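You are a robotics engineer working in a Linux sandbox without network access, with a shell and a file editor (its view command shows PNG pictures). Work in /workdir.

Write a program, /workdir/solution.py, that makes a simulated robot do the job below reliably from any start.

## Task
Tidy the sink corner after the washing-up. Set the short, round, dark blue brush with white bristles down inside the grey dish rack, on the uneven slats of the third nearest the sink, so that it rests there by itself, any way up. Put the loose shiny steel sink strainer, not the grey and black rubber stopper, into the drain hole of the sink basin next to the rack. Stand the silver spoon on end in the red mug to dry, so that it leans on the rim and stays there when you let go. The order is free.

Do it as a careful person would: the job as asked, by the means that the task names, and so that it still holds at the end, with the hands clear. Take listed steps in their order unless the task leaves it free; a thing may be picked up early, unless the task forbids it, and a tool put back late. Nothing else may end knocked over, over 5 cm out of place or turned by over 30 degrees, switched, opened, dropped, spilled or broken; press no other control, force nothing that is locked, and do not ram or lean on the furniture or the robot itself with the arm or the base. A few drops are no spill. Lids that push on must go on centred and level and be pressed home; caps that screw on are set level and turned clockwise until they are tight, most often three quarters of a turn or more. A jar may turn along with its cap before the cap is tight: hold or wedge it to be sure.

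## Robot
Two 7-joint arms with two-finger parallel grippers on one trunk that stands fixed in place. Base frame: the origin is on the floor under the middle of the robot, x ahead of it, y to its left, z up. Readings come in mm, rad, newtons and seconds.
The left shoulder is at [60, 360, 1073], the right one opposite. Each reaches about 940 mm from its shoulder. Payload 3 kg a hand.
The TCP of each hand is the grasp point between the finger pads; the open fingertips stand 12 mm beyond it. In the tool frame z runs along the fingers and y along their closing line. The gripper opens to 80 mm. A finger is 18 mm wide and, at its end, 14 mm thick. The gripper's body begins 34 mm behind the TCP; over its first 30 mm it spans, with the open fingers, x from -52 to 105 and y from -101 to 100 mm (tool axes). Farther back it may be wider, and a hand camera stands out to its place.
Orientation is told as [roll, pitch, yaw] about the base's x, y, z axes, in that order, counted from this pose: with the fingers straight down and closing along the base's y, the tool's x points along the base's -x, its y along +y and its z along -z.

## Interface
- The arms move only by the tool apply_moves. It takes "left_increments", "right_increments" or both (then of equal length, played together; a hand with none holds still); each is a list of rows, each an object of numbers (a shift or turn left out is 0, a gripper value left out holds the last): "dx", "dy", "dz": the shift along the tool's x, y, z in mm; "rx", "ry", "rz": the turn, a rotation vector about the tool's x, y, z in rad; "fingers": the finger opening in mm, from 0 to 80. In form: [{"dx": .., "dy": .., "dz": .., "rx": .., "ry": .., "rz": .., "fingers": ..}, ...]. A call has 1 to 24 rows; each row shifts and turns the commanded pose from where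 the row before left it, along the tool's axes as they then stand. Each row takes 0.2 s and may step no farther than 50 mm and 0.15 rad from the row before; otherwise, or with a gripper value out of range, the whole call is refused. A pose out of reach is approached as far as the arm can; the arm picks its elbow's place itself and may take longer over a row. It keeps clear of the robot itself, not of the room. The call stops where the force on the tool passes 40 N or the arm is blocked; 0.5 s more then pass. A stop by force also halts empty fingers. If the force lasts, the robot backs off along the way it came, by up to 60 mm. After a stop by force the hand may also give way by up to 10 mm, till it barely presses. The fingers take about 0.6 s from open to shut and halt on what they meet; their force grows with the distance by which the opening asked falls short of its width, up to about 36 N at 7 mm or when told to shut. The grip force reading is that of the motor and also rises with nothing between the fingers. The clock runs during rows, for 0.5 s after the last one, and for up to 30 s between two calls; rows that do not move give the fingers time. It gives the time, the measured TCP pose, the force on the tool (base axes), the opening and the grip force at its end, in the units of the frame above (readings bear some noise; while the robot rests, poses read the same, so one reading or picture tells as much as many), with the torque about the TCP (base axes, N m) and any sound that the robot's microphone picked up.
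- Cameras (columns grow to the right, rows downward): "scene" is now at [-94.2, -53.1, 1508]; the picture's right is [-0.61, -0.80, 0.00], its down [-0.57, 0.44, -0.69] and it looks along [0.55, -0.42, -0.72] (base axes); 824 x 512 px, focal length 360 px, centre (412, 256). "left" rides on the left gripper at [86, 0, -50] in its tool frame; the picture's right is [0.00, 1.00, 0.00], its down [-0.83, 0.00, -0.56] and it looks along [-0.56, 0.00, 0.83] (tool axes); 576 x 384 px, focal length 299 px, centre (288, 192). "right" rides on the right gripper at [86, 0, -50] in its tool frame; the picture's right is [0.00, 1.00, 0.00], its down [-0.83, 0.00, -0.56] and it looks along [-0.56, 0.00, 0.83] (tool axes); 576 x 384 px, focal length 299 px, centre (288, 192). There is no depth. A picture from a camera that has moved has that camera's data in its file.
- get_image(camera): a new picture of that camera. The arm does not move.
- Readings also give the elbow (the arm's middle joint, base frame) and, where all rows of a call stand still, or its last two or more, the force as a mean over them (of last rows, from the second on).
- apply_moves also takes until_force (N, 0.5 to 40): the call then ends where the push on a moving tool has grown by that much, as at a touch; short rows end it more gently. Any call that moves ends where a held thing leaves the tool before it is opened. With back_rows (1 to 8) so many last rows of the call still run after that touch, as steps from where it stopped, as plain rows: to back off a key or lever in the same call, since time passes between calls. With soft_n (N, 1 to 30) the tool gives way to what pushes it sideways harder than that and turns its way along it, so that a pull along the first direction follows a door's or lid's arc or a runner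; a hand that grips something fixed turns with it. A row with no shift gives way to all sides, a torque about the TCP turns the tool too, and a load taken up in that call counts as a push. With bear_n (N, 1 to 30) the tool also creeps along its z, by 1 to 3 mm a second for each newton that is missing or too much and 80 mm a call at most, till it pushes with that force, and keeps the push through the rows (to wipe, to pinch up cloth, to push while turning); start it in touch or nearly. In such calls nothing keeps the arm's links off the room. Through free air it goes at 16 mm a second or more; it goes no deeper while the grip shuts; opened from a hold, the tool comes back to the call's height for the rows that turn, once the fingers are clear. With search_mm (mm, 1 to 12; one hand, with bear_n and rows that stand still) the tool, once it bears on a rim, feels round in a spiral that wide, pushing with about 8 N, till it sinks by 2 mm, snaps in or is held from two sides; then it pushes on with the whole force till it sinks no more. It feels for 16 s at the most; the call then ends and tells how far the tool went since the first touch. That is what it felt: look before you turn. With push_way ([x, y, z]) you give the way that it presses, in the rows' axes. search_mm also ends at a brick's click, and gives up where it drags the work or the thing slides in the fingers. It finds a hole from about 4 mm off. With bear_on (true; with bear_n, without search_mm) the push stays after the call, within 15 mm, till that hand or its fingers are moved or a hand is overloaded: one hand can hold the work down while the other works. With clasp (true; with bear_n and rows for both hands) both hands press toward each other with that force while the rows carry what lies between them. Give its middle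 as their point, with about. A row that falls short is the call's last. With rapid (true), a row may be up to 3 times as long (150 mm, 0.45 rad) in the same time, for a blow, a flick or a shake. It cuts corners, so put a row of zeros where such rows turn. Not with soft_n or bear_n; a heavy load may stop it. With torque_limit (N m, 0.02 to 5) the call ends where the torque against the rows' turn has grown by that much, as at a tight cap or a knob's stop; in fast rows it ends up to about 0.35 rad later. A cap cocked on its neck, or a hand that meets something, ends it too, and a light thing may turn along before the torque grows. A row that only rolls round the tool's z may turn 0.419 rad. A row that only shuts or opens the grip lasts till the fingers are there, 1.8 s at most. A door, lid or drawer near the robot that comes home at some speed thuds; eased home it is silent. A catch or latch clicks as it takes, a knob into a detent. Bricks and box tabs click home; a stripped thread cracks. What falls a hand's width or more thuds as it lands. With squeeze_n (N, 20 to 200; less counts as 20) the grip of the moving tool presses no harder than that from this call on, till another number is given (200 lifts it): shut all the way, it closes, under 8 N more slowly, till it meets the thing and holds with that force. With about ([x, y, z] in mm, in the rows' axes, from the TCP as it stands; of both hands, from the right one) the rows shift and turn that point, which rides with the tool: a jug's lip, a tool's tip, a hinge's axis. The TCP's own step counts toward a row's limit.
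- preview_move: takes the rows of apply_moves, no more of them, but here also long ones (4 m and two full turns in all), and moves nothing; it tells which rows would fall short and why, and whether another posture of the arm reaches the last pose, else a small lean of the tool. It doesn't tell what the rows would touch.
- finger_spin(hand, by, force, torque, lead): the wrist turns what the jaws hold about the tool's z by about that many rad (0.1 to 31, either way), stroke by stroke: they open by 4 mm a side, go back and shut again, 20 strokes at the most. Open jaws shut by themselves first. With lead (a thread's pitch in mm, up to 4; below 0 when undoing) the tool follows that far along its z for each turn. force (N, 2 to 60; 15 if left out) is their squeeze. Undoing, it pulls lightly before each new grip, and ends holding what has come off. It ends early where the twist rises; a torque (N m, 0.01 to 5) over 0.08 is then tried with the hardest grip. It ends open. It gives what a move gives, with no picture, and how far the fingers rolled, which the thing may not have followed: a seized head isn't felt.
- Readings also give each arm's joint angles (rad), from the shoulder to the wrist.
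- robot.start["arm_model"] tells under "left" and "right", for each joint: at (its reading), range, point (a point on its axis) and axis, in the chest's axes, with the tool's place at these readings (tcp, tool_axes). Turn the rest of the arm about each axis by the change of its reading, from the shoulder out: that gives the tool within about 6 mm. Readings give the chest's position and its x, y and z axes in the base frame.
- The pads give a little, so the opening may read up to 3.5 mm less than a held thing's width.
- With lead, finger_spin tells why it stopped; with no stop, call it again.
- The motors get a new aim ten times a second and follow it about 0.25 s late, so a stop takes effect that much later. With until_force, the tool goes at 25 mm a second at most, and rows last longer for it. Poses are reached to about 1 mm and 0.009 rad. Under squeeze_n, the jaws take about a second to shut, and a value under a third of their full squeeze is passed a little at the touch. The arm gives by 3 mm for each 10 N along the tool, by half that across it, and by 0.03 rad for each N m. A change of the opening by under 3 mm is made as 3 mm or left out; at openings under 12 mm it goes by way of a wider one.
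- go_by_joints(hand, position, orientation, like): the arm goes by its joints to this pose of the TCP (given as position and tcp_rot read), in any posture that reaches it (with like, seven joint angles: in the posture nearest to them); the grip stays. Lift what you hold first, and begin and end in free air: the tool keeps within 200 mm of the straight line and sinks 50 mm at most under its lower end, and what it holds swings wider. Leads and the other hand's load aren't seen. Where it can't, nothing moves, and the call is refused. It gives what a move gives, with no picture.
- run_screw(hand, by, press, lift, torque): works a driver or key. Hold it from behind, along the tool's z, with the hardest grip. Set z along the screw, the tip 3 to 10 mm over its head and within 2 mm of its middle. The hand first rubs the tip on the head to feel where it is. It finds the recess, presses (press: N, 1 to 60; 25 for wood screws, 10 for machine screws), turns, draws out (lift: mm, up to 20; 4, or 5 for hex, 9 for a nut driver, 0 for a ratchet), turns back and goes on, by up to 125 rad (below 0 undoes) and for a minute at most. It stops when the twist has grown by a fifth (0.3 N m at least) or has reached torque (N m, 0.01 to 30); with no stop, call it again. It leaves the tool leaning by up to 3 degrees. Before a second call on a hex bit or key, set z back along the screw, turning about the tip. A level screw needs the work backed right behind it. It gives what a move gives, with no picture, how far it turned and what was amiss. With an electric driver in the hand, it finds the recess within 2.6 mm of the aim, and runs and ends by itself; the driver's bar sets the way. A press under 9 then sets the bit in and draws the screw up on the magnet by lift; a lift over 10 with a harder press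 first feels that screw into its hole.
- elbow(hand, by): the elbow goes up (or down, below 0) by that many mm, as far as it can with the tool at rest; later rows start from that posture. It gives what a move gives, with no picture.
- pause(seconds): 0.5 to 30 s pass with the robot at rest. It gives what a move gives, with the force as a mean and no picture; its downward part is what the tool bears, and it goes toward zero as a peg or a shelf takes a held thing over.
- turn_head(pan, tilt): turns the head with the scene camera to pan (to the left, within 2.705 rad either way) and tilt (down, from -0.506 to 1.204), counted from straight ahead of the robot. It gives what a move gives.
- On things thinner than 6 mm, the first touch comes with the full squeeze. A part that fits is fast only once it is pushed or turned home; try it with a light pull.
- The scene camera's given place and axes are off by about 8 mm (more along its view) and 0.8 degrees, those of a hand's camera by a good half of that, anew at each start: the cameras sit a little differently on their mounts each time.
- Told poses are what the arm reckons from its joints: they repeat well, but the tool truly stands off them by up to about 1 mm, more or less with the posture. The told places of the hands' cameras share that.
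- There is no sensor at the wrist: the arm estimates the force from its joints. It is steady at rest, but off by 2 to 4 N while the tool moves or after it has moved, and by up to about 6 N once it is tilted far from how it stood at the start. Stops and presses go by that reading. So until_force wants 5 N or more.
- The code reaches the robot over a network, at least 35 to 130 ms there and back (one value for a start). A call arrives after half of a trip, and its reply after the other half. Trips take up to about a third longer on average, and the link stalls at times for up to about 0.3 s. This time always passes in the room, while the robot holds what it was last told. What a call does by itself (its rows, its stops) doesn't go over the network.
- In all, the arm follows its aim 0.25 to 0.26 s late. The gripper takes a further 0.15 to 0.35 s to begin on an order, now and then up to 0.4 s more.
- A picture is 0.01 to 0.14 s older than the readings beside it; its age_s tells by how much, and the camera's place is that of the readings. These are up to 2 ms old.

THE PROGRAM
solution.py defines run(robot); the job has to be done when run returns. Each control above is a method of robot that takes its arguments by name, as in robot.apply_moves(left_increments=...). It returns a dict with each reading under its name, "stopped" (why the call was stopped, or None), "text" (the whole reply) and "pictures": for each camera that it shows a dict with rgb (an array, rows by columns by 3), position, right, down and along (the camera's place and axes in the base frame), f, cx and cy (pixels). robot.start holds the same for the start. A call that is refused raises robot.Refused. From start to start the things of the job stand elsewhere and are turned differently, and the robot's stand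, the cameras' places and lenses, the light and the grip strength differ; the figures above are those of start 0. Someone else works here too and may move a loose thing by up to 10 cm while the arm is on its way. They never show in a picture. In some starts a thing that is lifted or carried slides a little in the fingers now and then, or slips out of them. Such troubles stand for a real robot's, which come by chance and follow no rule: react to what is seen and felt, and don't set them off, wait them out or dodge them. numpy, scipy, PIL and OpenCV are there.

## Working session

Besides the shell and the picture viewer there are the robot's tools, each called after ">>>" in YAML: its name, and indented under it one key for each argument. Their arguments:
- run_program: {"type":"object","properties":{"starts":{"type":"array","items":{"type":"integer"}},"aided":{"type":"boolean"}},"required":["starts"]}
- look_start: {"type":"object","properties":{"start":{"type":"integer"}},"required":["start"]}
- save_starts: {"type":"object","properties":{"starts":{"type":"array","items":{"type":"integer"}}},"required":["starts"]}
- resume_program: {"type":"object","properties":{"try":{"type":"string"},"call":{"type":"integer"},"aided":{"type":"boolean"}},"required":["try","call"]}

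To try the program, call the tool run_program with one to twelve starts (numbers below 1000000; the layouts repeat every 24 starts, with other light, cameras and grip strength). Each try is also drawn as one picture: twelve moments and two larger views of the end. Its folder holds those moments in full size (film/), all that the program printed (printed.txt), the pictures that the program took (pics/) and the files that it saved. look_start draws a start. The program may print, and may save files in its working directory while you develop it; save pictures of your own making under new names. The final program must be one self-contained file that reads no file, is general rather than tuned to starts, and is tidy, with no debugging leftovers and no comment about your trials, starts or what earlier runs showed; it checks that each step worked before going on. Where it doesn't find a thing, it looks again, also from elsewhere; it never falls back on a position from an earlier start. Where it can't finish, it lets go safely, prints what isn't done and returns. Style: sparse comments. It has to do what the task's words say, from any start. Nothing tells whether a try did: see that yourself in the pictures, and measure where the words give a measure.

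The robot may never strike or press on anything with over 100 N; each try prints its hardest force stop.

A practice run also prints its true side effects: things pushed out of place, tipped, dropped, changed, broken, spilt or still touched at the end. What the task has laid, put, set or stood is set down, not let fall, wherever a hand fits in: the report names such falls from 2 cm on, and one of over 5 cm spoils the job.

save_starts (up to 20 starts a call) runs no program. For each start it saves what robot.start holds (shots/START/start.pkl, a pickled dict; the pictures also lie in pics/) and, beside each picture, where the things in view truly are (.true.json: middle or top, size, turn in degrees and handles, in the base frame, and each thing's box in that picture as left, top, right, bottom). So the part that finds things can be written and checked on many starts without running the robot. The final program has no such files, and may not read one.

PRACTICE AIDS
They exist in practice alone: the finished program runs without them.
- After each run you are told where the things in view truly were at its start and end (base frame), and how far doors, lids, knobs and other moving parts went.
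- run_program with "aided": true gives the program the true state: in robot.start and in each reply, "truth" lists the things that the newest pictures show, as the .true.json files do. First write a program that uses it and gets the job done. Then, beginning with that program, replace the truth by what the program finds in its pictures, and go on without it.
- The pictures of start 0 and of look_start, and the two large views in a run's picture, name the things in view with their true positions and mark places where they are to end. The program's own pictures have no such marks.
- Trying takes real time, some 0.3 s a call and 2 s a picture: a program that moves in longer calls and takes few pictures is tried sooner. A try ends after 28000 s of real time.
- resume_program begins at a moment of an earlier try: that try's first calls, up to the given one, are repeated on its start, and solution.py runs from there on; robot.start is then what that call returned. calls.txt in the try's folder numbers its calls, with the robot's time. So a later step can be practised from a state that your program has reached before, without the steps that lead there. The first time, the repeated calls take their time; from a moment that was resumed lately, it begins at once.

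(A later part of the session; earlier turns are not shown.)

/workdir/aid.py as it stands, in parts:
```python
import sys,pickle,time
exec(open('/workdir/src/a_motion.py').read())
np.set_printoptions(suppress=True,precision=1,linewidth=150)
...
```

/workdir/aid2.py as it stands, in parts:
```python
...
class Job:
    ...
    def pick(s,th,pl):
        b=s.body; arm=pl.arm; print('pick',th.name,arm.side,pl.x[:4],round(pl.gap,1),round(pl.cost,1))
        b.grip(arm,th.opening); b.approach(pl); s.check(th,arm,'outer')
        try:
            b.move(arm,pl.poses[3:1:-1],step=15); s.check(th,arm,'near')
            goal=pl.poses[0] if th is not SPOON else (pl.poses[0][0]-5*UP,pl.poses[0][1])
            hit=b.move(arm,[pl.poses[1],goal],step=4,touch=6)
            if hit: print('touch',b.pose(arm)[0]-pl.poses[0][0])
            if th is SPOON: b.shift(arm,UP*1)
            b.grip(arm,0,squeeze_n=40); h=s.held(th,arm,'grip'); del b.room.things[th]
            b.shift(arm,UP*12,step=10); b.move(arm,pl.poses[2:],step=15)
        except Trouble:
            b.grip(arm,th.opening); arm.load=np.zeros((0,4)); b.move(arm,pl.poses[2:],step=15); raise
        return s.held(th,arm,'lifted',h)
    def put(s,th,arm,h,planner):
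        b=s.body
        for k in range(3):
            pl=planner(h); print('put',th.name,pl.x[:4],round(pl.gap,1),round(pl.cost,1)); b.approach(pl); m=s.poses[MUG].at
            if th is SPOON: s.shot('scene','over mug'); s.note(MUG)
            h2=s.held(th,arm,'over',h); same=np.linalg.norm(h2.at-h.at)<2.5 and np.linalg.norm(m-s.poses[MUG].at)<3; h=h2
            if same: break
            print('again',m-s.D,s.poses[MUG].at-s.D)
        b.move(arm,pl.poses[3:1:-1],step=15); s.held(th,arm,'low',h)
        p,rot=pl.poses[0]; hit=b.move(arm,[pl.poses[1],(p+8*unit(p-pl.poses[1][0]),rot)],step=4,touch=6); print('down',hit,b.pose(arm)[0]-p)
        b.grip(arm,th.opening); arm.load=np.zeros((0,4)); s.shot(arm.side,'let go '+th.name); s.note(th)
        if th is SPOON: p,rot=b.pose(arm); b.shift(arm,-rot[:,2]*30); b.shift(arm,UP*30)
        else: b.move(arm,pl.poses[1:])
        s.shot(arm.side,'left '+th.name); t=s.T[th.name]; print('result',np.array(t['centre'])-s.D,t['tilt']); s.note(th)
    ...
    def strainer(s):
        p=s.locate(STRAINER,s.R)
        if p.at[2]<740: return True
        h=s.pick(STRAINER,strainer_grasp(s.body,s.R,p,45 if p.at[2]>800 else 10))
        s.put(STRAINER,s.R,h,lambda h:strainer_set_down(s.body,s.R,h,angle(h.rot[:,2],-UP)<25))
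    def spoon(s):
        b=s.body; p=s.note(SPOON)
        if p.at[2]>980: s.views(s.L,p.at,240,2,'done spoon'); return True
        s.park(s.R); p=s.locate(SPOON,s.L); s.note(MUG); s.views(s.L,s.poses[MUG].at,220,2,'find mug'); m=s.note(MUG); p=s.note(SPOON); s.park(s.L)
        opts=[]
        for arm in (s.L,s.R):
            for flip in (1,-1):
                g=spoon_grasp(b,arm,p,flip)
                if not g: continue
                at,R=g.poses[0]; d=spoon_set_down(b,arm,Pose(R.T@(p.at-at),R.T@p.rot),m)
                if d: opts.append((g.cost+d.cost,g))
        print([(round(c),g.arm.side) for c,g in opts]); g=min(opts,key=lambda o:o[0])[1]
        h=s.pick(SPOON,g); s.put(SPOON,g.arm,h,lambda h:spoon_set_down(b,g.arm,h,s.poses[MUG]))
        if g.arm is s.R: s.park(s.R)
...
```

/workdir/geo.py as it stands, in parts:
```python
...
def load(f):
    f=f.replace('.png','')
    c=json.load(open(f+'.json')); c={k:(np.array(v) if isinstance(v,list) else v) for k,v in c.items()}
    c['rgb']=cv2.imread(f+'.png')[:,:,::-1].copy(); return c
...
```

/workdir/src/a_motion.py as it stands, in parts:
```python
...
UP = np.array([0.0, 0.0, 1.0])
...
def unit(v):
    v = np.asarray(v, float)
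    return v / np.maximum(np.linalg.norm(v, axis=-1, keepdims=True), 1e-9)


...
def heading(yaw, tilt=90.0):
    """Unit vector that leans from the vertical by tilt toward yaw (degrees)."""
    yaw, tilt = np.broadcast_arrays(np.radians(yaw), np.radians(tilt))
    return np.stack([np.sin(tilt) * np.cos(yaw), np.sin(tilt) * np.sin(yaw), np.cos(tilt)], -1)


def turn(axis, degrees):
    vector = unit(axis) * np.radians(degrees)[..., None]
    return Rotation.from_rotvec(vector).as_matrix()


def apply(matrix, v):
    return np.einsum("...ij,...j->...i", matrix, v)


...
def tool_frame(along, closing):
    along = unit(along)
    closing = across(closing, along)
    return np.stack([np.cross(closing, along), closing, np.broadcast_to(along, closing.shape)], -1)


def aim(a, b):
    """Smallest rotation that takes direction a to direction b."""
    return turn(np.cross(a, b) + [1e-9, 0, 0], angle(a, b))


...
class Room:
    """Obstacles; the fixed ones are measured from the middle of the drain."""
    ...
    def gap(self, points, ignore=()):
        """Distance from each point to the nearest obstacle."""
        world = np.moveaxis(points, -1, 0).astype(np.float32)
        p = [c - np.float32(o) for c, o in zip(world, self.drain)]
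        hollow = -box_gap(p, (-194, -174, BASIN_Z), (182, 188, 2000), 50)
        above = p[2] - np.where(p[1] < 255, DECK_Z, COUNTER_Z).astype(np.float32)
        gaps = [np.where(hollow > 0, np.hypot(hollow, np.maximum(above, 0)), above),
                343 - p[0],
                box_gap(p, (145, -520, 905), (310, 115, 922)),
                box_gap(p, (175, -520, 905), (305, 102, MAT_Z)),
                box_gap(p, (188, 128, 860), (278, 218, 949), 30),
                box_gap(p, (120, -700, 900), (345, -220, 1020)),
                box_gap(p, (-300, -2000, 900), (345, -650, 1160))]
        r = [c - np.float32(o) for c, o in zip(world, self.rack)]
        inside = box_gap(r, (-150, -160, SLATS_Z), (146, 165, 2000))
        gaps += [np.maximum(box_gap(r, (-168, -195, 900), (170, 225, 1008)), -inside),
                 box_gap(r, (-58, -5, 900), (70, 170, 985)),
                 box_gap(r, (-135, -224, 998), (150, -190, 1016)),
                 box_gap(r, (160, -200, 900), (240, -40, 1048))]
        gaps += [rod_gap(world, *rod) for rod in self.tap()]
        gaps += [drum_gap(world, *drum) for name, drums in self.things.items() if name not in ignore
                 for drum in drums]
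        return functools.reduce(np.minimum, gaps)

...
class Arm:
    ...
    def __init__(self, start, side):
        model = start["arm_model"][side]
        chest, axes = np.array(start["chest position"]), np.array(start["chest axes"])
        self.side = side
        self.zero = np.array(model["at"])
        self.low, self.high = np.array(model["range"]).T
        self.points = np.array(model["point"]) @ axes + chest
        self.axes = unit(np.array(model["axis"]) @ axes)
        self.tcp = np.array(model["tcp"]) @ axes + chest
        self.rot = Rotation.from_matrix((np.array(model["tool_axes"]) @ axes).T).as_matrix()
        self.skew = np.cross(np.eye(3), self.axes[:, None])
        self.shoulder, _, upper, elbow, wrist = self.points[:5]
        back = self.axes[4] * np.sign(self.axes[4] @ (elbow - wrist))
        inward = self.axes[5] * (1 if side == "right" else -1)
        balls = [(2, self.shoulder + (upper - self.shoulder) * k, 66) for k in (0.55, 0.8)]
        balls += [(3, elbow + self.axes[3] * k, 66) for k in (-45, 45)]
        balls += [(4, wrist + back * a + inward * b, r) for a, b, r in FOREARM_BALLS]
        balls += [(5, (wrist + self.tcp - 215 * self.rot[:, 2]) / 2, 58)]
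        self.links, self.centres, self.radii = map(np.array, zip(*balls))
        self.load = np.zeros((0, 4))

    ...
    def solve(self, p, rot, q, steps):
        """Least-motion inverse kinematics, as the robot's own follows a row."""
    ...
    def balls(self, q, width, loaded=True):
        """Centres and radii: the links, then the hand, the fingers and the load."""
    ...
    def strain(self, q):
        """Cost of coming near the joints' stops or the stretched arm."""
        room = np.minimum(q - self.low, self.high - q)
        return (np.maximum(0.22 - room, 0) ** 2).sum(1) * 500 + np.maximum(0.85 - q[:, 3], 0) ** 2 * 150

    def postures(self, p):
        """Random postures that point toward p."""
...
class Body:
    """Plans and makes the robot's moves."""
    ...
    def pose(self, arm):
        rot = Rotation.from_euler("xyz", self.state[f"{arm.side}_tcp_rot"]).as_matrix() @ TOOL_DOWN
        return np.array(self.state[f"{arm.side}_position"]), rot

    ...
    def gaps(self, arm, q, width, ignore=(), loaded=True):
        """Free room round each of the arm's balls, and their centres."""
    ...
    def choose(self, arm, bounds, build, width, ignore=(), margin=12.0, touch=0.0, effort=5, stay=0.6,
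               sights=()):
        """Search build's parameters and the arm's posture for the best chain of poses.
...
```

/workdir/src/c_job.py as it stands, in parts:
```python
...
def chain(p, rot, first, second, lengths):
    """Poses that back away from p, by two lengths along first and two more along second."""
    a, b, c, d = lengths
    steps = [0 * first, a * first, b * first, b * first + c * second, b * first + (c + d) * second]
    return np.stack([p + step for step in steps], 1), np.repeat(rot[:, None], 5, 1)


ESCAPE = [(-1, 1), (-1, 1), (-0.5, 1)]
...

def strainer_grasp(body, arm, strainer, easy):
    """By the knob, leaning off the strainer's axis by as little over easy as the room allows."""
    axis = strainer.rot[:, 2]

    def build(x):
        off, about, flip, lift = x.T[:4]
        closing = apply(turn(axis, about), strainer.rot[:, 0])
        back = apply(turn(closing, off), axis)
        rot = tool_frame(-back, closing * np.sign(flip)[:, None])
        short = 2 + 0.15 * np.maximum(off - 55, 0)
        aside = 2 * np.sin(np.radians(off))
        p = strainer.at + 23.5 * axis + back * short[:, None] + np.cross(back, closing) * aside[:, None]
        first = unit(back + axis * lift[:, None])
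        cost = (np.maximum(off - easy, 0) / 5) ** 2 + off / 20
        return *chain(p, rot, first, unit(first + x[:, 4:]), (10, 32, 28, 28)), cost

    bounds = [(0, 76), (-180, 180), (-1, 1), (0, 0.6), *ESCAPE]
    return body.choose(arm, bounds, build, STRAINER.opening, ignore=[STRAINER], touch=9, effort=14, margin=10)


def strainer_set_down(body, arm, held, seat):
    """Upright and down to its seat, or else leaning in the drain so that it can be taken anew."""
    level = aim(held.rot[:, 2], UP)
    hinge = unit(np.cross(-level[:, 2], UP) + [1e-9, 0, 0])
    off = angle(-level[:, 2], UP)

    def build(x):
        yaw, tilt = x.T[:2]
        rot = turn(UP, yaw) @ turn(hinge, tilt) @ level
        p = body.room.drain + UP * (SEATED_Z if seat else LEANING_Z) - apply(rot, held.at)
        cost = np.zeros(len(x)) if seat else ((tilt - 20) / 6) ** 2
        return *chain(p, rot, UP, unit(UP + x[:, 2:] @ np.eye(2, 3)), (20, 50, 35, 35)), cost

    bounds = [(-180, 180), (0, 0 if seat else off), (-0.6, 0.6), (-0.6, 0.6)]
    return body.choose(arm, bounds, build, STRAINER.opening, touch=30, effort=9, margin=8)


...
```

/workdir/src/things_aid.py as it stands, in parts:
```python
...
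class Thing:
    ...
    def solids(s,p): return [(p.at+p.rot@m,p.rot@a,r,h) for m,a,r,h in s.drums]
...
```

>>> run_program:
  starts: [0,5]
  aided: true

```text
start 0: the program ran to its end; ended at 243 s after 189 calls; force stops 0; side effects: none; picture: runs/014_start0/film.png
truly, at the start (base frame, mm): palm brush middle [817.0, -502.0, 958.0], turned -6.0 degrees; dish rack top [669.0, -186.0, 941.0], turned -90.0 degrees; basket strainer middle [821.0, -595.0, 951.0], turned -89.0 degrees; basket drain hole top [558.0, -549.0, 728.0], turned -90.0 degrees; spoon middle [381.0, -22.0, 919.0], turned -10.0 degrees; red mug top [389.0, -186.0, 917.0], turned 80.0 degrees; pull-down spray head middle [636.0, -569.0, 1147.0], slid to -0.0 (shut 0.0, open 75.0); mug middle [392.0, -168.0, 957.0], turned 80.0 degrees; dish rack middle [689.0, -86.0, 979.0], turned -90.0 degrees; tea towel middle [481.0, 225.0, 913.0], its own corners [[355.0, 315.0, 911.0], [353.0, 309.0, 913.0], [363.0, 310.0, 914.0], [364.0, 313.0, 916.0]], 26% lying open; tap spout middle [741.0, -671.0, 1252.0], turned to -45.1 degrees (shut -45.0, open 48.0)
truly, at the end (base frame, mm): palm brush middle [641.0, -181.0, 971.0], turned -174.0 degrees; dish rack top [669.0, -186.0, 941.0], turned -90.0 degrees; basket strainer middle [560.0, -549.0, 735.0], turned 7.0 degrees; basket drain hole top [558.0, -549.0, 728.0], turned -90.0 degrees; spoon middle [392.0, -160.0, 992.0], turned -97.0 degrees; pull-down spray head middle [636.0, -569.0, 1147.0], slid to -0.0 (shut 0.0, open 75.0)
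truly, parts that move: pull-down spray head slides from 0 (shut) to 75 (open) mm: -0 at the start, -0 to -0 on the way, -0 at the end; tap spout turns from -45 (shut) to 48 (open) degrees: -45.1 at the start, -45.1 to -45.1 on the way, -45.1 at the end; brush soap button slides from 0 (shut) to 6 (open) mm: -0 at the start, -0 to -0 on the way, -0 at the end; tap lever turns from 0 (shut) to 42 (open) degrees: -0 at the start, -0 to -0 on the way, -0 at the end; tap heat knob turns from 0 (shut) to 90 (open) degrees: -0 at the start, -0 to -0 on the way, -0 at the end; spray button slides from 0 (shut) to 2 (open) mm: -0 at the start, -0 to -0 on the way, -0 at the end; left sink cupboard door turns from 0 (shut) to 108 (open) degrees: 0 at the start, 0 to 0 on the way, 0 at the end; pan cupboard door turns from 0 (shut) to 108 (open) degrees: 0 at the start, 0 to 0 on the way, 0 at the end
pick palm brush right [25.2 -1.5  0.4  0.8] 10.1 1.4
put palm brush [  5.6 178.9   1.2   8.2] 11.1 1.3
down True [ 0.8 -0.6 -0.4]
result [ 83. 368. 971.] 90
pick basket strainer right [  50.3 -114.3   -1.     0.2] 9.2 4.2
put basket strainer [109.1  20.    0.2  -0.3] 13.5 1.1
down True [-0.3  0.3  0.5]
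result [ -1.   0. 756.] 20
pick basket strainer right [   0.  -124.5   -0.6    0. ] 14.5 0.2
put basket strainer [-98.8   0.   -0.3   0.6] 8.9 0.4
down True [ 1.1  0.5 -0.7]
result [  2.   0. 735.] 0
[(2, 'left'), (2, 'left'), (2, 'right'), (2, 'right')]
pick spoon right [-32.1  31.9  -0.1] 12.4 1.0
touch [-0.9  1.1 -0.9]
put spoon [81.8  0.2 22. ] 22.8 0.8
down True [-0.4 -0.2 -1.1]
result [-166.  389.  992.] 54

start 5: the program crashed; ended at 150 s after 115 calls; force stops 0; side effects: strainer is still touched; picture: runs/014_start5/film.png
truly, at the start (base frame, mm): palm brush middle [867.0, -301.0, 958.0], turned -6.0 degrees; dish rack top [719.0, 14.0, 941.0], turned -90.0 degrees; basket strainer middle [871.0, -395.0, 951.0], turned -89.0 degrees; basket drain hole top [609.0, -349.0, 728.0], turned -90.0 degrees; spoon middle [400.0, 268.0, 919.0], turned -168.0 degrees; pull-down spray head middle [686.0, -369.0, 1147.0], slid to -0.0 (shut 0.0, open 75.0); spray button middle [690.0, -385.0, 1134.0], slid to -0.0 (shut 0.0, open 2.0); dish rack middle [739.0, 115.0, 979.0], turned -90.0 degrees; tap spout middle [791.0, -471.0, 1252.0], turned to -45.1 degrees (shut -45.0, open 48.0); mug middle [386.0, 45.0, 957.0], turned 66.0 degrees; rack cutlery cup middle [912.0, -8.0, 969.0], turned -90.0 degrees; tea towel middle [531.0, 425.0, 913.0], its own corners [[405.0, 515.0, 911.0], [403.0, 509.0, 913.0], [413.0, 510.0, 914.0], [414.0, 513.0, 916.0]], 26% lying open; tap lever middle [799.0, -621.0, 990.0], turned to -0.0 degrees (shut 0.0, open 42.0); brush soap button middle [872.0, -254.0, 957.0], slid to -0.0 (shut 0.0, open 6.0); disposer stopper middle [842.0, -176.0, 930.0], turned -90.0 degrees
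truly, at the end (base frame, mm): palm brush middle [673.0, 14.0, 971.0], turned -176.0 degrees; dish rack top [719.0, 14.0, 941.0], turned -90.0 degrees; basket strainer middle [565.0, -355.0, 808.0], turned 3.0 degrees; basket drain hole top [609.0, -349.0, 728.0], turned -90.0 degrees; spoon middle [400.0, 268.0, 919.0], turned -168.0 degrees; disposer stopper middle [842.0, -176.0, 930.0], turned -90.0 degrees; pull-down spray head middle [686.0, -369.0, 1147.0], slid to -0.0 (shut 0.0, open 75.0); ribbed drip mat middle [831.0, -552.0, 923.0], turned -90.0 degrees; tea towel middle [531.0, 425.0, 913.0], its own corners [[405.0, 515.0, 911.0], [403.0, 509.0, 913.0], [413.0, 510.0, 914.0], [414.0, 513.0, 916.0]], 26% lying open; mug middle [386.0, 45.0, 957.0], turned 66.0 degrees; brush soap button middle [670.0, 62.0, 971.0], slid to -0.0 (shut 0.0, open 6.0); left sink cupboard door middle [352.0, -316.0, 439.0], turned to 0.0 degrees (shut 0.0, open 108.0)
truly, parts that move: pull-down spray head slides from 0 (shut) to 75 (open) mm: -0 at the start, -0 to -0 on the way, -0 at the end; spray button slides from 0 (shut) to 2 (open) mm: -0 at the start, -0 to -0 on the way, -0 at the end; tap spout turns from -45 (shut) to 48 (open) degrees: -45.1 at the start, -45.1 to -45.1 on the way, -45.1 at the end; tap lever turns from 0 (shut) to 42 (open) degrees: -0 at the start, -0 to -0 on the way, -0 at the end; brush soap button slides from 0 (shut) to 6 (open) mm: -0 at the start, -0 to -0 on the way, -0 at the end; tap heat knob turns from 0 (shut) to 90 (open) degrees: -0 at the start, -0 to -0 on the way, -0 at the end; left sink cupboard door turns from 0 (shut) to 108 (open) degrees: 0 at the start, 0 to 0 on the way, 0 at the end
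pick palm brush right [24.8 -1.5 -0.4 -0.2] 10.5 1.9
touch [-0.5 -1.   2.2]
put palm brush [  3.2 174.   -9.9   1.4] 14.5 0.8
down True [-0.2  0.   0.2]
result [ 64. 363. 971.] 90
pick basket strainer right [  53.8 -107.7   -0.5    0. ] 15.9 7.3
put basket strainer [75.7 20.4  0.3  0.6] 8.9 1.2
down True [ 0.9 -0.9  1.5]
result [  1.   0. 755.] 21
pick basket strainer right [  0.  -95.6  -0.6   0. ] 12.6 0.7
Traceback (most recent call last):
  File "<string>", line 133, in run
  File "<string>", line 101, in strainer
  File "<string>", line 82, in put
AttributeError: 'NoneType' object has no attribute 'x'
```

View /workdir/runs/014_start0/film.png

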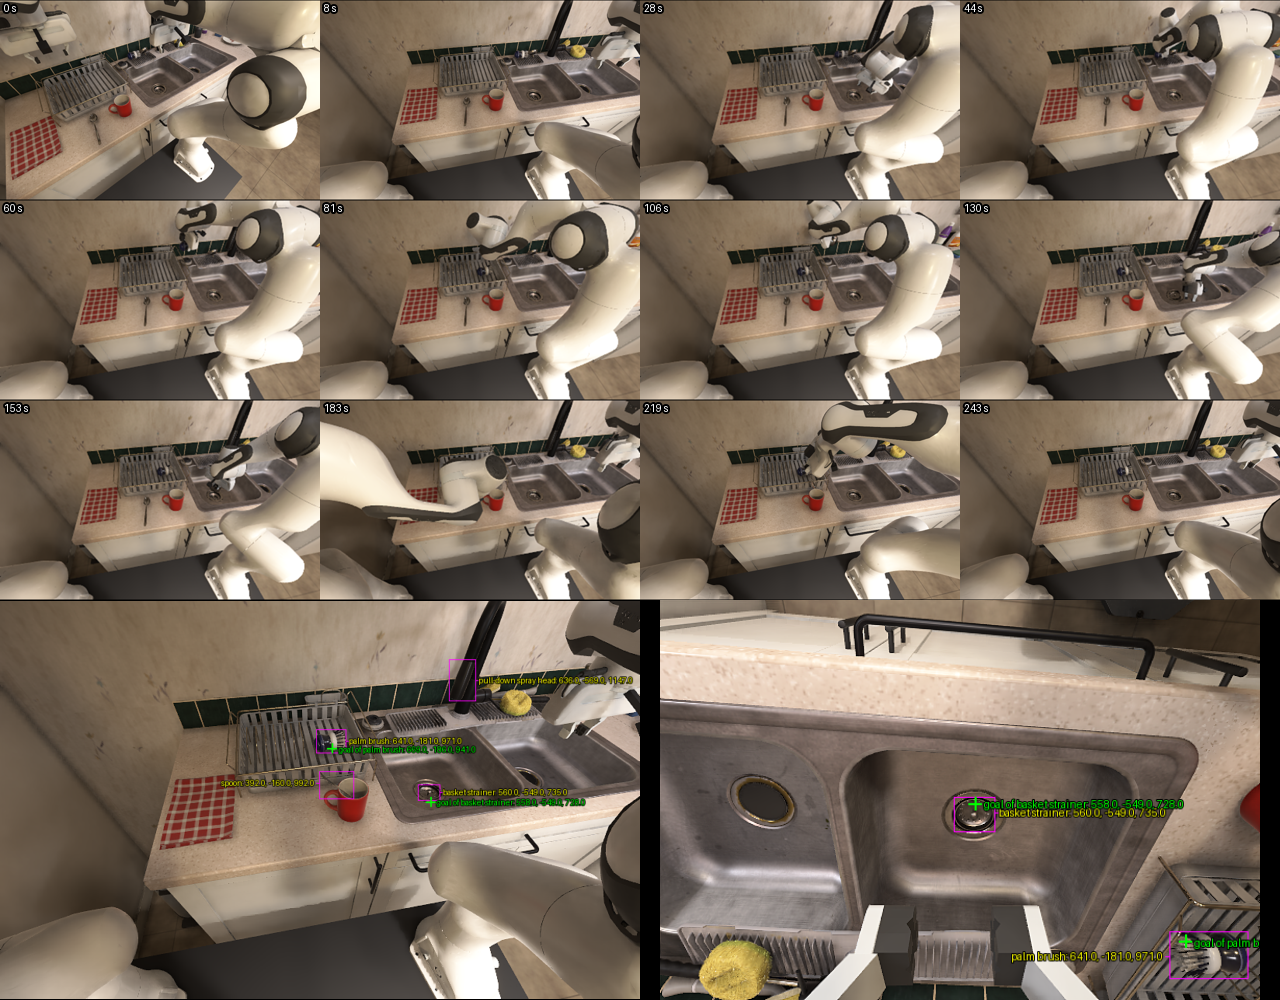

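```bash
cd /workdir && cat > off.py <<'EOF'
exec(open('/workdir/aid2.py').read())
class Fake: pass
def body(D=(509,-349),s=7):
    f=Fake(); f.start=pickle.load(open(f'/workdir/shots/{s}/start.pkl','rb')); b=Body(f)
    b.state['left_joint angles']=[-0.093, -0.815, -0.405, 2.388, -0.29, 1.529, -0.15]
    b.state['right_joint angles']=[0.086, -0.9, 0.026, 2.5, 0.017, 1.538, 0.105]
    b.room=Room([*D,0]); return b
STANDS=[(559,-549),(509,-499),(559,-199),(509,-599),(659,-299),(609,-349),(509,-349),(509,-549),(559,-399),(509,-449),(559,-499),(659,-399)]
EOF
cat > t1.py <<'EOF'
exec(open('/workdir/off.py').read())
for D in STANDS:
    b=body(D); R=b.arms['right']; out=[]
    for k in range(3):
        h=Pose(np.array([0,0,25.5]),turn([1,0,0],180.)); R.load=np.c_[h.at+STRAINER.balls[:,:3]@h.rot.T,STRAINER.balls[:,3]]
        p=strainer_set_down(b,R,h,True); out.append(p and (round(p.cost,1),round(p.gap,1)))
    q=R.solve(p.poses[0][0][None],p.poses[0][1][None],p.q[None],10)[0] if p else None
    print(D,out,q, p and b.gaps(R,q,28,loaded=False)[0][0,:FINGERS.start].argmin())
print(R.low,R.high)
EOF
python3 t1.py
```

```text
(559, -549) [None, None, None] None None
(509, -499) [None, None, None] None None
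(559, -199) [None, None, None] None None
(509, -599) [None, None, None] None None
(659, -299) [None, None, None] None None
(609, -349) [None, None, None] None None
(509, -349) [None, None, None] None None
(509, -549) [None, None, None] None None
(559, -399) [(np.float64(5.5), np.float64(5.7)), None, None] None None
(509, -449) [None, None, None] None None
(559, -499) [None, None, None] None None
(659, -399) [None, None, (np.float64(9.5), np.float64(4.3))] [[ 0.6  0.9 -0.7  1.9  0.9  0.7 -3.1]] 12
[-2.9 -1.7 -2.9  0.1 -2.9 -0.6 -3.6] [2.9 1.7 2.9 3.  2.9 3.1 2.1]
```

```bash
cd /workdir && python3 - <<'EOF'
s=open('src/c_job.py').read()
a=s.index('def strainer_grasp'); b=s.index('def strainer_set_down')
s=s[:a]+'''def knob_pinch(at, axis, closing, off):
    """Tool poses that pinch the strainer's knob, leaning off its axis by off about the closing line."""
    back = apply(turn(closing, off), axis)
    short = 2 + 0.15 * np.maximum(np.abs(off) - 55, 0)
    aside = 2 * np.sin(np.radians(off))
    p = at + 23.5 * axis + back * short[:, None] + np.cross(closing, back) * -aside[:, None]
    return p, tool_frame(-back, closing)


def seating_lean(body, arm):
    """The lean of the hand that leaves the arm most room while it seats the strainer."""
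    def build(x):
        p, rot = knob_pinch(body.room.drain + UP * SEATED_Z, UP, heading(x[:, 0]), x[:, 1])
        return *chain(p, rot, UP, UP, (20, 50, 20, 20)), (x[:, 1] / 14) ** 2

    plan = body.choose(arm, [(-180, 180), (-25, 30)], build, STRAINER.opening, ignore=[STRAINER],
                       touch=30, effort=10, margin=22, stay=0.1)
    return plan


def strainer_grasp(body, arm, strainer, lean):
    """By the knob, as near the wanted lean as the room allows."""
    axis = strainer.rot[:, 2]

    def build(x):
        off, about, lift = x.T[:3]
        p, rot = knob_pinch(strainer.at, axis, apply(turn(axis, about), strainer.rot[:, 0]), off)
        first = unit(axis * lift[:, None] - rot[:, :, 2])
        cost = 3 * np.tanh(((off - lean) / 8) ** 2) + (np.maximum(np.abs(off) - 45, 0) / 5) ** 2 + np.abs(off) / 20
        return *chain(p, rot, first, unit(first + x[:, 3:]), (10, 32, 28, 28)), cost

    bounds = [(-76, 76), (-180, 180), (0, 0.6), *ESCAPE]
    return body.choose(arm, bounds, build, STRAINER.opening, ignore=[STRAINER], touch=9, effort=14, margin=10)


'''+s[b:]
open('src/c_job.py','w').write(s)
EOF
cat > t1.py <<'EOF'
exec(open('/workdir/off.py').read())
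for D in STANDS:
    b=body(D); R=b.arms['right']; out=[]
    for k in range(3):
        p=seating_lean(b,R); out.append(p and (p.x.round().tolist(),round(float(p.cost),1),round(float(p.gap),1)))
    q=R.solve(p.poses[0][0][None],p.poses[0][1][None],p.q[None],10)[0] if p else None
    print(D,out,q, p and b.gaps(R,q,28,loaded=False)[0][0,:FINGERS.start].argmin())
EOF
python3 t1.py
```

```text
(559, -549) [None, None, None] None None
(509, -499) [None, None, None] None None
(559, -199) [None, None, None] None None
(509, -599) [None, None, None] None None
(659, -299) [None, None, None] None None
(609, -349) [None, None, None] None None
(509, -349) [None, None, None] None None
(509, -549) [None, None, None] None None
(559, -399) [None, None, None] None None
(509, -449) [None, None, None] None None
(559, -499) [None, None, None] None None
(659, -399) [None, None, None] None None
```

```bash
cd /workdir && cat > t1.py <<'EOF'
exec(open('/workdir/off.py').read())
for D in [(509,-349),(559,-549),(659,-299)]:
    b=body(D); R=b.arms['right']
    n=20000; x=rng.uniform([-180,-25],[180,30],(n,2))
    p,rot=knob_pinch(b.room.drain+UP*SEATED_Z,UP,heading(x[:,0]),x[:,1])
    q,ok=R.solve(p,rot,R.postures(p),25); x,q=x[ok],q[ok]
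    g,c=b.gaps(R,q,28); g=g[:,:FINGERS.start]; m=g.min(1)-R.strain(q); o=np.argsort(-m)[:6]
    print(D,ok.mean(),(m>0).mean())
    for i in o: print('  ',x[i],q[i],m[i].round(1),g[i].argmin(),c[i,g[i].argmin()]-b.room.drain)
EOF
python3 t1.py
```

```text
(509, -349) 0.809 0.8284919653893696
   [95.8 -0. ] [ 0.1  0.4 -0.1  2.5  0.1  0.2 -0.2] 36.5 32 [  1.2 -90.3 803.5]
   [161.5   0. ] [-0.   0.4  0.   2.5 -0.1  0.2 -1.2] 36.5 30 [ 87.9 -20.9 803.5]
   [119.1  -0. ] [ 0.3  0.4 -0.2  2.5  0.4  0.2 -0.8] 36.5 32 [ 36.8 -82.5 803.5]
   [-69.7   0. ] [-1.4  1.2  1.2  2.4 -1.6  1.1 -2.5] 36.5 30 [-38.8  81.6 803.5]
   [41.4 -0. ] [-0.6  0.5  0.5  2.5 -0.8  0.3  1.5] 36.5 32 [-72.8 -53.6 803.5]
   [22.4  0. ] [ 0.   0.4 -0.   2.5  0.   0.2  1.2] 36.5 30 [-80.1 -41.7 803.5]
(559, -549) 0.80045 0.7965519395340122
   [11.9  0. ] [-0.4  0.6  0.1  2.2 -0.1  0.4  1.1] 36.5 30 [-86.4 -26.4 803.5]
   [169.2  -0. ] [-1.3  0.8  0.8  2.2 -1.1  0.7 -1. ] 36.5 32 [ 86.9 -24.7 803.5]
   [148.3   0. ] [-0.8  0.6  0.4  2.2 -0.6  0.4 -1. ] 36.5 30 [ 80.8 -40.5 803.5]
   [-76.1  -0. ] [-1.3  0.9  0.9  2.1 -1.2  0.7 -3. ] 36.5 32 [-13.9  89.3 803.5]
   [-100.2    0. ] [-0.8  0.6  0.4  2.2 -0.5  0.4 -3. ] 36.5 30 [  8.   90.  803.5]
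   [-16.3   0. ] [-0.3  0.6 -0.1  2.2  0.1  0.4  1.4] 36.5 30 [-88.6  17.6 803.5]
(659, -299) 0.7934 0.8112553566927149
   [170.5   0. ] [-0.3  0.7  0.4  2.  -0.6  0.6 -0.9] 36.5 15 [ 80.9 -13.6 812.5]
   [85.6  0. ] [ 0.5  0.7 -0.4  2.   0.6  0.6 -0.2] 36.5 30 [  1.1 -90.3 803.5]
   [66.8 -0. ] [ 0.4  0.7 -0.3  2.   0.4  0.5  0.3] 36.5 32 [-42.8 -79.6 803.5]
   [100.2  -0. ] [-0.   0.7  0.1  2.  -0.2  0.5  0. ] 36.5 32 [  8.  -90.  803.5]
   [-78.3  -0. ] [-0.4  0.8  0.5  1.9 -0.7  0.6 -2.8] 36.5 32 [-10.4  89.8 803.5]
   [93.  0.] [ 0.3  0.7 -0.2  2.   0.3  0.5 -0.2] 36.5 30 [ 12.7 -89.5 803.5]
```

```bash
cd /workdir && python3 - <<'EOF'
s=open('src/a_motion.py').read()
s=s.replace("np.hypot(hollow, np.maximum(above, 0)), above),","np.hypot(hollow, np.maximum(above, 0)), np.maximum(hollow, above)),")
open('src/a_motion.py','w').write(s)
s=open('src/c_job.py').read()
a=s.index('def knob_pinch'); b=s.index('def strainer_set_down')
s=s[:a]+'''def strainer_grasp(body, arm, strainer):
    """By the knob, as nearly along the strainer's axis as the room allows."""
    axis = strainer.rot[:, 2]

    def build(x):
        off, about, lift = x.T[:3]
        closing = apply(turn(axis, about), strainer.rot[:, 0])
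        back = apply(turn(closing, off), axis)
        short = 2 + 0.15 * np.maximum(np.abs(off) - 55, 0)
        aside = 2 * np.sin(np.radians(off))
        p = strainer.at + 23.5 * axis + back * short[:, None] + np.cross(back, closing) * aside[:, None]
        first = unit(back + axis * lift[:, None])
        cost = (np.maximum(np.abs(off) - 45, 0) / 5) ** 2 + np.abs(off) / 10
        return *chain(p, tool_frame(-back, closing), first, unit(first + x[:, 3:]), (10, 32, 28, 28)), cost

    bounds = [(-76, 76), (-180, 180), (0, 0.6), *ESCAPE]
    return body.choose(arm, bounds, build, STRAINER.opening, ignore=[STRAINER], touch=12, effort=14, margin=10)


'''+s[b:]
open('src/c_job.py','w').write(s)
s=open('aid2.py').read()
s=s.replace("strainer_grasp(s.body,s.R,p,45 if p.at[2]>800 else 10)","strainer_grasp(s.body,s.R,p)")
open('aid2.py','w').write(s)
EOF
cat > t1.py <<'EOF'
exec(open('/workdir/off.py').read())
for D in STANDS:
    b=body(D); R=b.arms['right']; out=[]; D=b.room.drain
    S=Pose(D+[262,-46,951],aim(UP,unit([16,3,16.9]))); b.room.things[STRAINER]=STRAINER.solids(S); t=time.time()
    for k in range(4):
        p=strainer_grasp(b,R,S); out.append(p and (p.x[:2].round().tolist(),round(float(p.cost),1),round(float(p.gap),1)))
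    print(D,out,p.q,round((time.time()-t)/4,1))
EOF
python3 t1.py
```

```text
[ 559. -549.    0.] [([-48.0, 81.0], 6.4, 9.3), ([-50.0, 82.0], 7.5, 9.2), ([-48.0, 75.0], 6.5, 9.3), ([-48.0, 83.0], 6.7, 9.6)] [ 0.1  0.8 -0.5  1.1  0.2  1.2 -0.3] 0.5
[ 509. -499.    0.] [([-48.0, 78.0], 6.2, 9.3), ([-48.0, 83.0], 6.2, 9.3), ([-48.0, 89.0], 6.3, 9.3), ([-48.0, 82.0], 6.3, 9.3)] [ 0.3  0.6 -0.6  1.4  0.1  1.1 -0.2] 0.6
[ 559. -199.    0.] [([-49.0, 74.0], 7.6, 10.1), ([-54.0, 64.0], 11.2, 9.1), ([-51.0, 65.0], 8.7, 9.5), ([-49.0, 74.0], 7.6, 9.6)] [ 0.8  1.2 -1.3  0.8  0.8  1.5  0.1] 0.5
[ 509. -599.    0.] [([-48.0, 84.0], 6.4, 9.3), ([-48.0, 82.0], 6.4, 9.3), ([-48.0, 84.0], 6.3, 9.3), ([-48.0, 82.0], 6.3, 9.3)] [-0.1  0.6 -0.3  1.4 -0.   1.  -0.3] 0.6
[ 659. -299.    0.] [([-74.0, 59.0], 48.6, 9.6), ([-74.0, 60.0], 45.2, 8.1), ([-74.0, 61.0], 46.8, 9.0), ([-73.0, 61.0], 44.7, 8.6)] [ 0.8  1.4 -1.6  1.   0.9  1.   0.1] 0.5
[ 609. -349.    0.] [([-54.0, 75.0], 11.0, 9.9), ([-54.0, 73.0], 10.7, 13.7), ([-54.0, 72.0], 10.4, 15.6), ([-55.0, 72.0], 12.7, 17.3)] [-2.6 -1.1  2.1  0.9  0.5  1.3  0. ] 0.5
[ 509. -349.    0.] [([-48.0, 83.0], 6.2, 9.3), ([-48.0, 72.0], 6.4, 9.5), ([-48.0, 71.0], 6.4, 9.2), ([-48.0, 78.0], 6.3, 9.2)] [ 0.6  0.6 -0.6  1.5  0.1  1.1  0.1] 0.6
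[ 509. -549.    0.] [([-48.0, 81.0], 6.3, 9.3), ([-48.0, 76.0], 6.3, 9.3), ([-48.0, 86.0], 6.5, 9.3), ([-48.0, 85.0], 6.2, 9.3)] [-0.2  0.5 -0.1  1.5 -0.1  1.  -0.2] 0.6
[ 559. -399.    0.] [([-48.0, 75.0], 6.4, 9.2), ([-48.0, 78.0], 6.4, 9.3), ([-48.0, 83.0], 6.3, 9.3), ([-48.0, 74.0], 6.5, 9.3)] [ 0.3  0.7 -0.5  1.2  0.   1.2  0.1] 0.5
[ 509. -449.    0.] [([-48.0, 78.0], 6.3, 9.3), ([-48.0, 81.0], 6.2, 9.3), ([-48.0, 76.0], 6.2, 9.2), ([-48.0, 83.0], 6.2, 9.3)] [ 0.3  0.5 -0.4  1.6  0.   1.  -0.1] 0.6
[ 559. -499.    0.] [([-48.0, 79.0], 6.5, 9.3), ([-48.0, 74.0], 6.5, 9.2), ([-48.0, 81.0], 6.4, 9.3), ([-48.0, 86.0], 6.4, 9.4)] [ 0.2  0.7 -0.5  1.2  0.2  1.2 -0.2] 0.6
[ 659. -399.    0.] [([-69.0, 64.0], 34.5, 9.2), ([-70.0, 63.0], 35.9, 9.0), ([-70.0, 59.0], 36.7, 8.7), ([-69.0, 65.0], 35.4, 9.3)] [ 0.6  1.3 -1.3  0.9  0.7  1.   0. ] 0.5
```

```bash
cd /workdir && python3 - <<'EOF'
s=open('src/a_motion.py').read()
s=s.replace('''        self.low, self.high = np.array(model["range"]).T
''','''        self.low, self.high = np.array(model["range"]).T
        self.low[[0, 2]], self.high[[0, 2]] = -2.1, 2.1
''')
open('src/a_motion.py','w').write(s)
s=open('aid2.py').read()
s=s.replace("print('pick',th.name,arm.side,pl.x[:4],round(pl.gap,1),round(pl.cost,1))","pl.cost>15 and print('pick',th.name,arm.side,pl.x[:4],round(pl.gap,1),round(pl.cost,1))")
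s=s.replace("print('put',th.name,pl.x[:4],round(pl.gap,1),round(pl.cost,1))","pl.cost>8 and print('put',th.name,pl.x[:4],round(pl.gap,1),round(pl.cost,1))")
s=s.replace("; print('down',hit,b.pose(arm)[0]-p)","; np.linalg.norm(b.pose(arm)[0]-p)>3 and print('down',hit,b.pose(arm)[0]-p)")
s=s.replace("if hit: print('touch'","if hit and np.linalg.norm(b.pose(arm)[0]-pl.poses[0][0])>3: print('touch'")
s=s.replace("print([(round(c),g.arm.side) for c,g in opts]); ","")
open('aid2.py','w').write(s)
EOF
```

```text
(no output)
```

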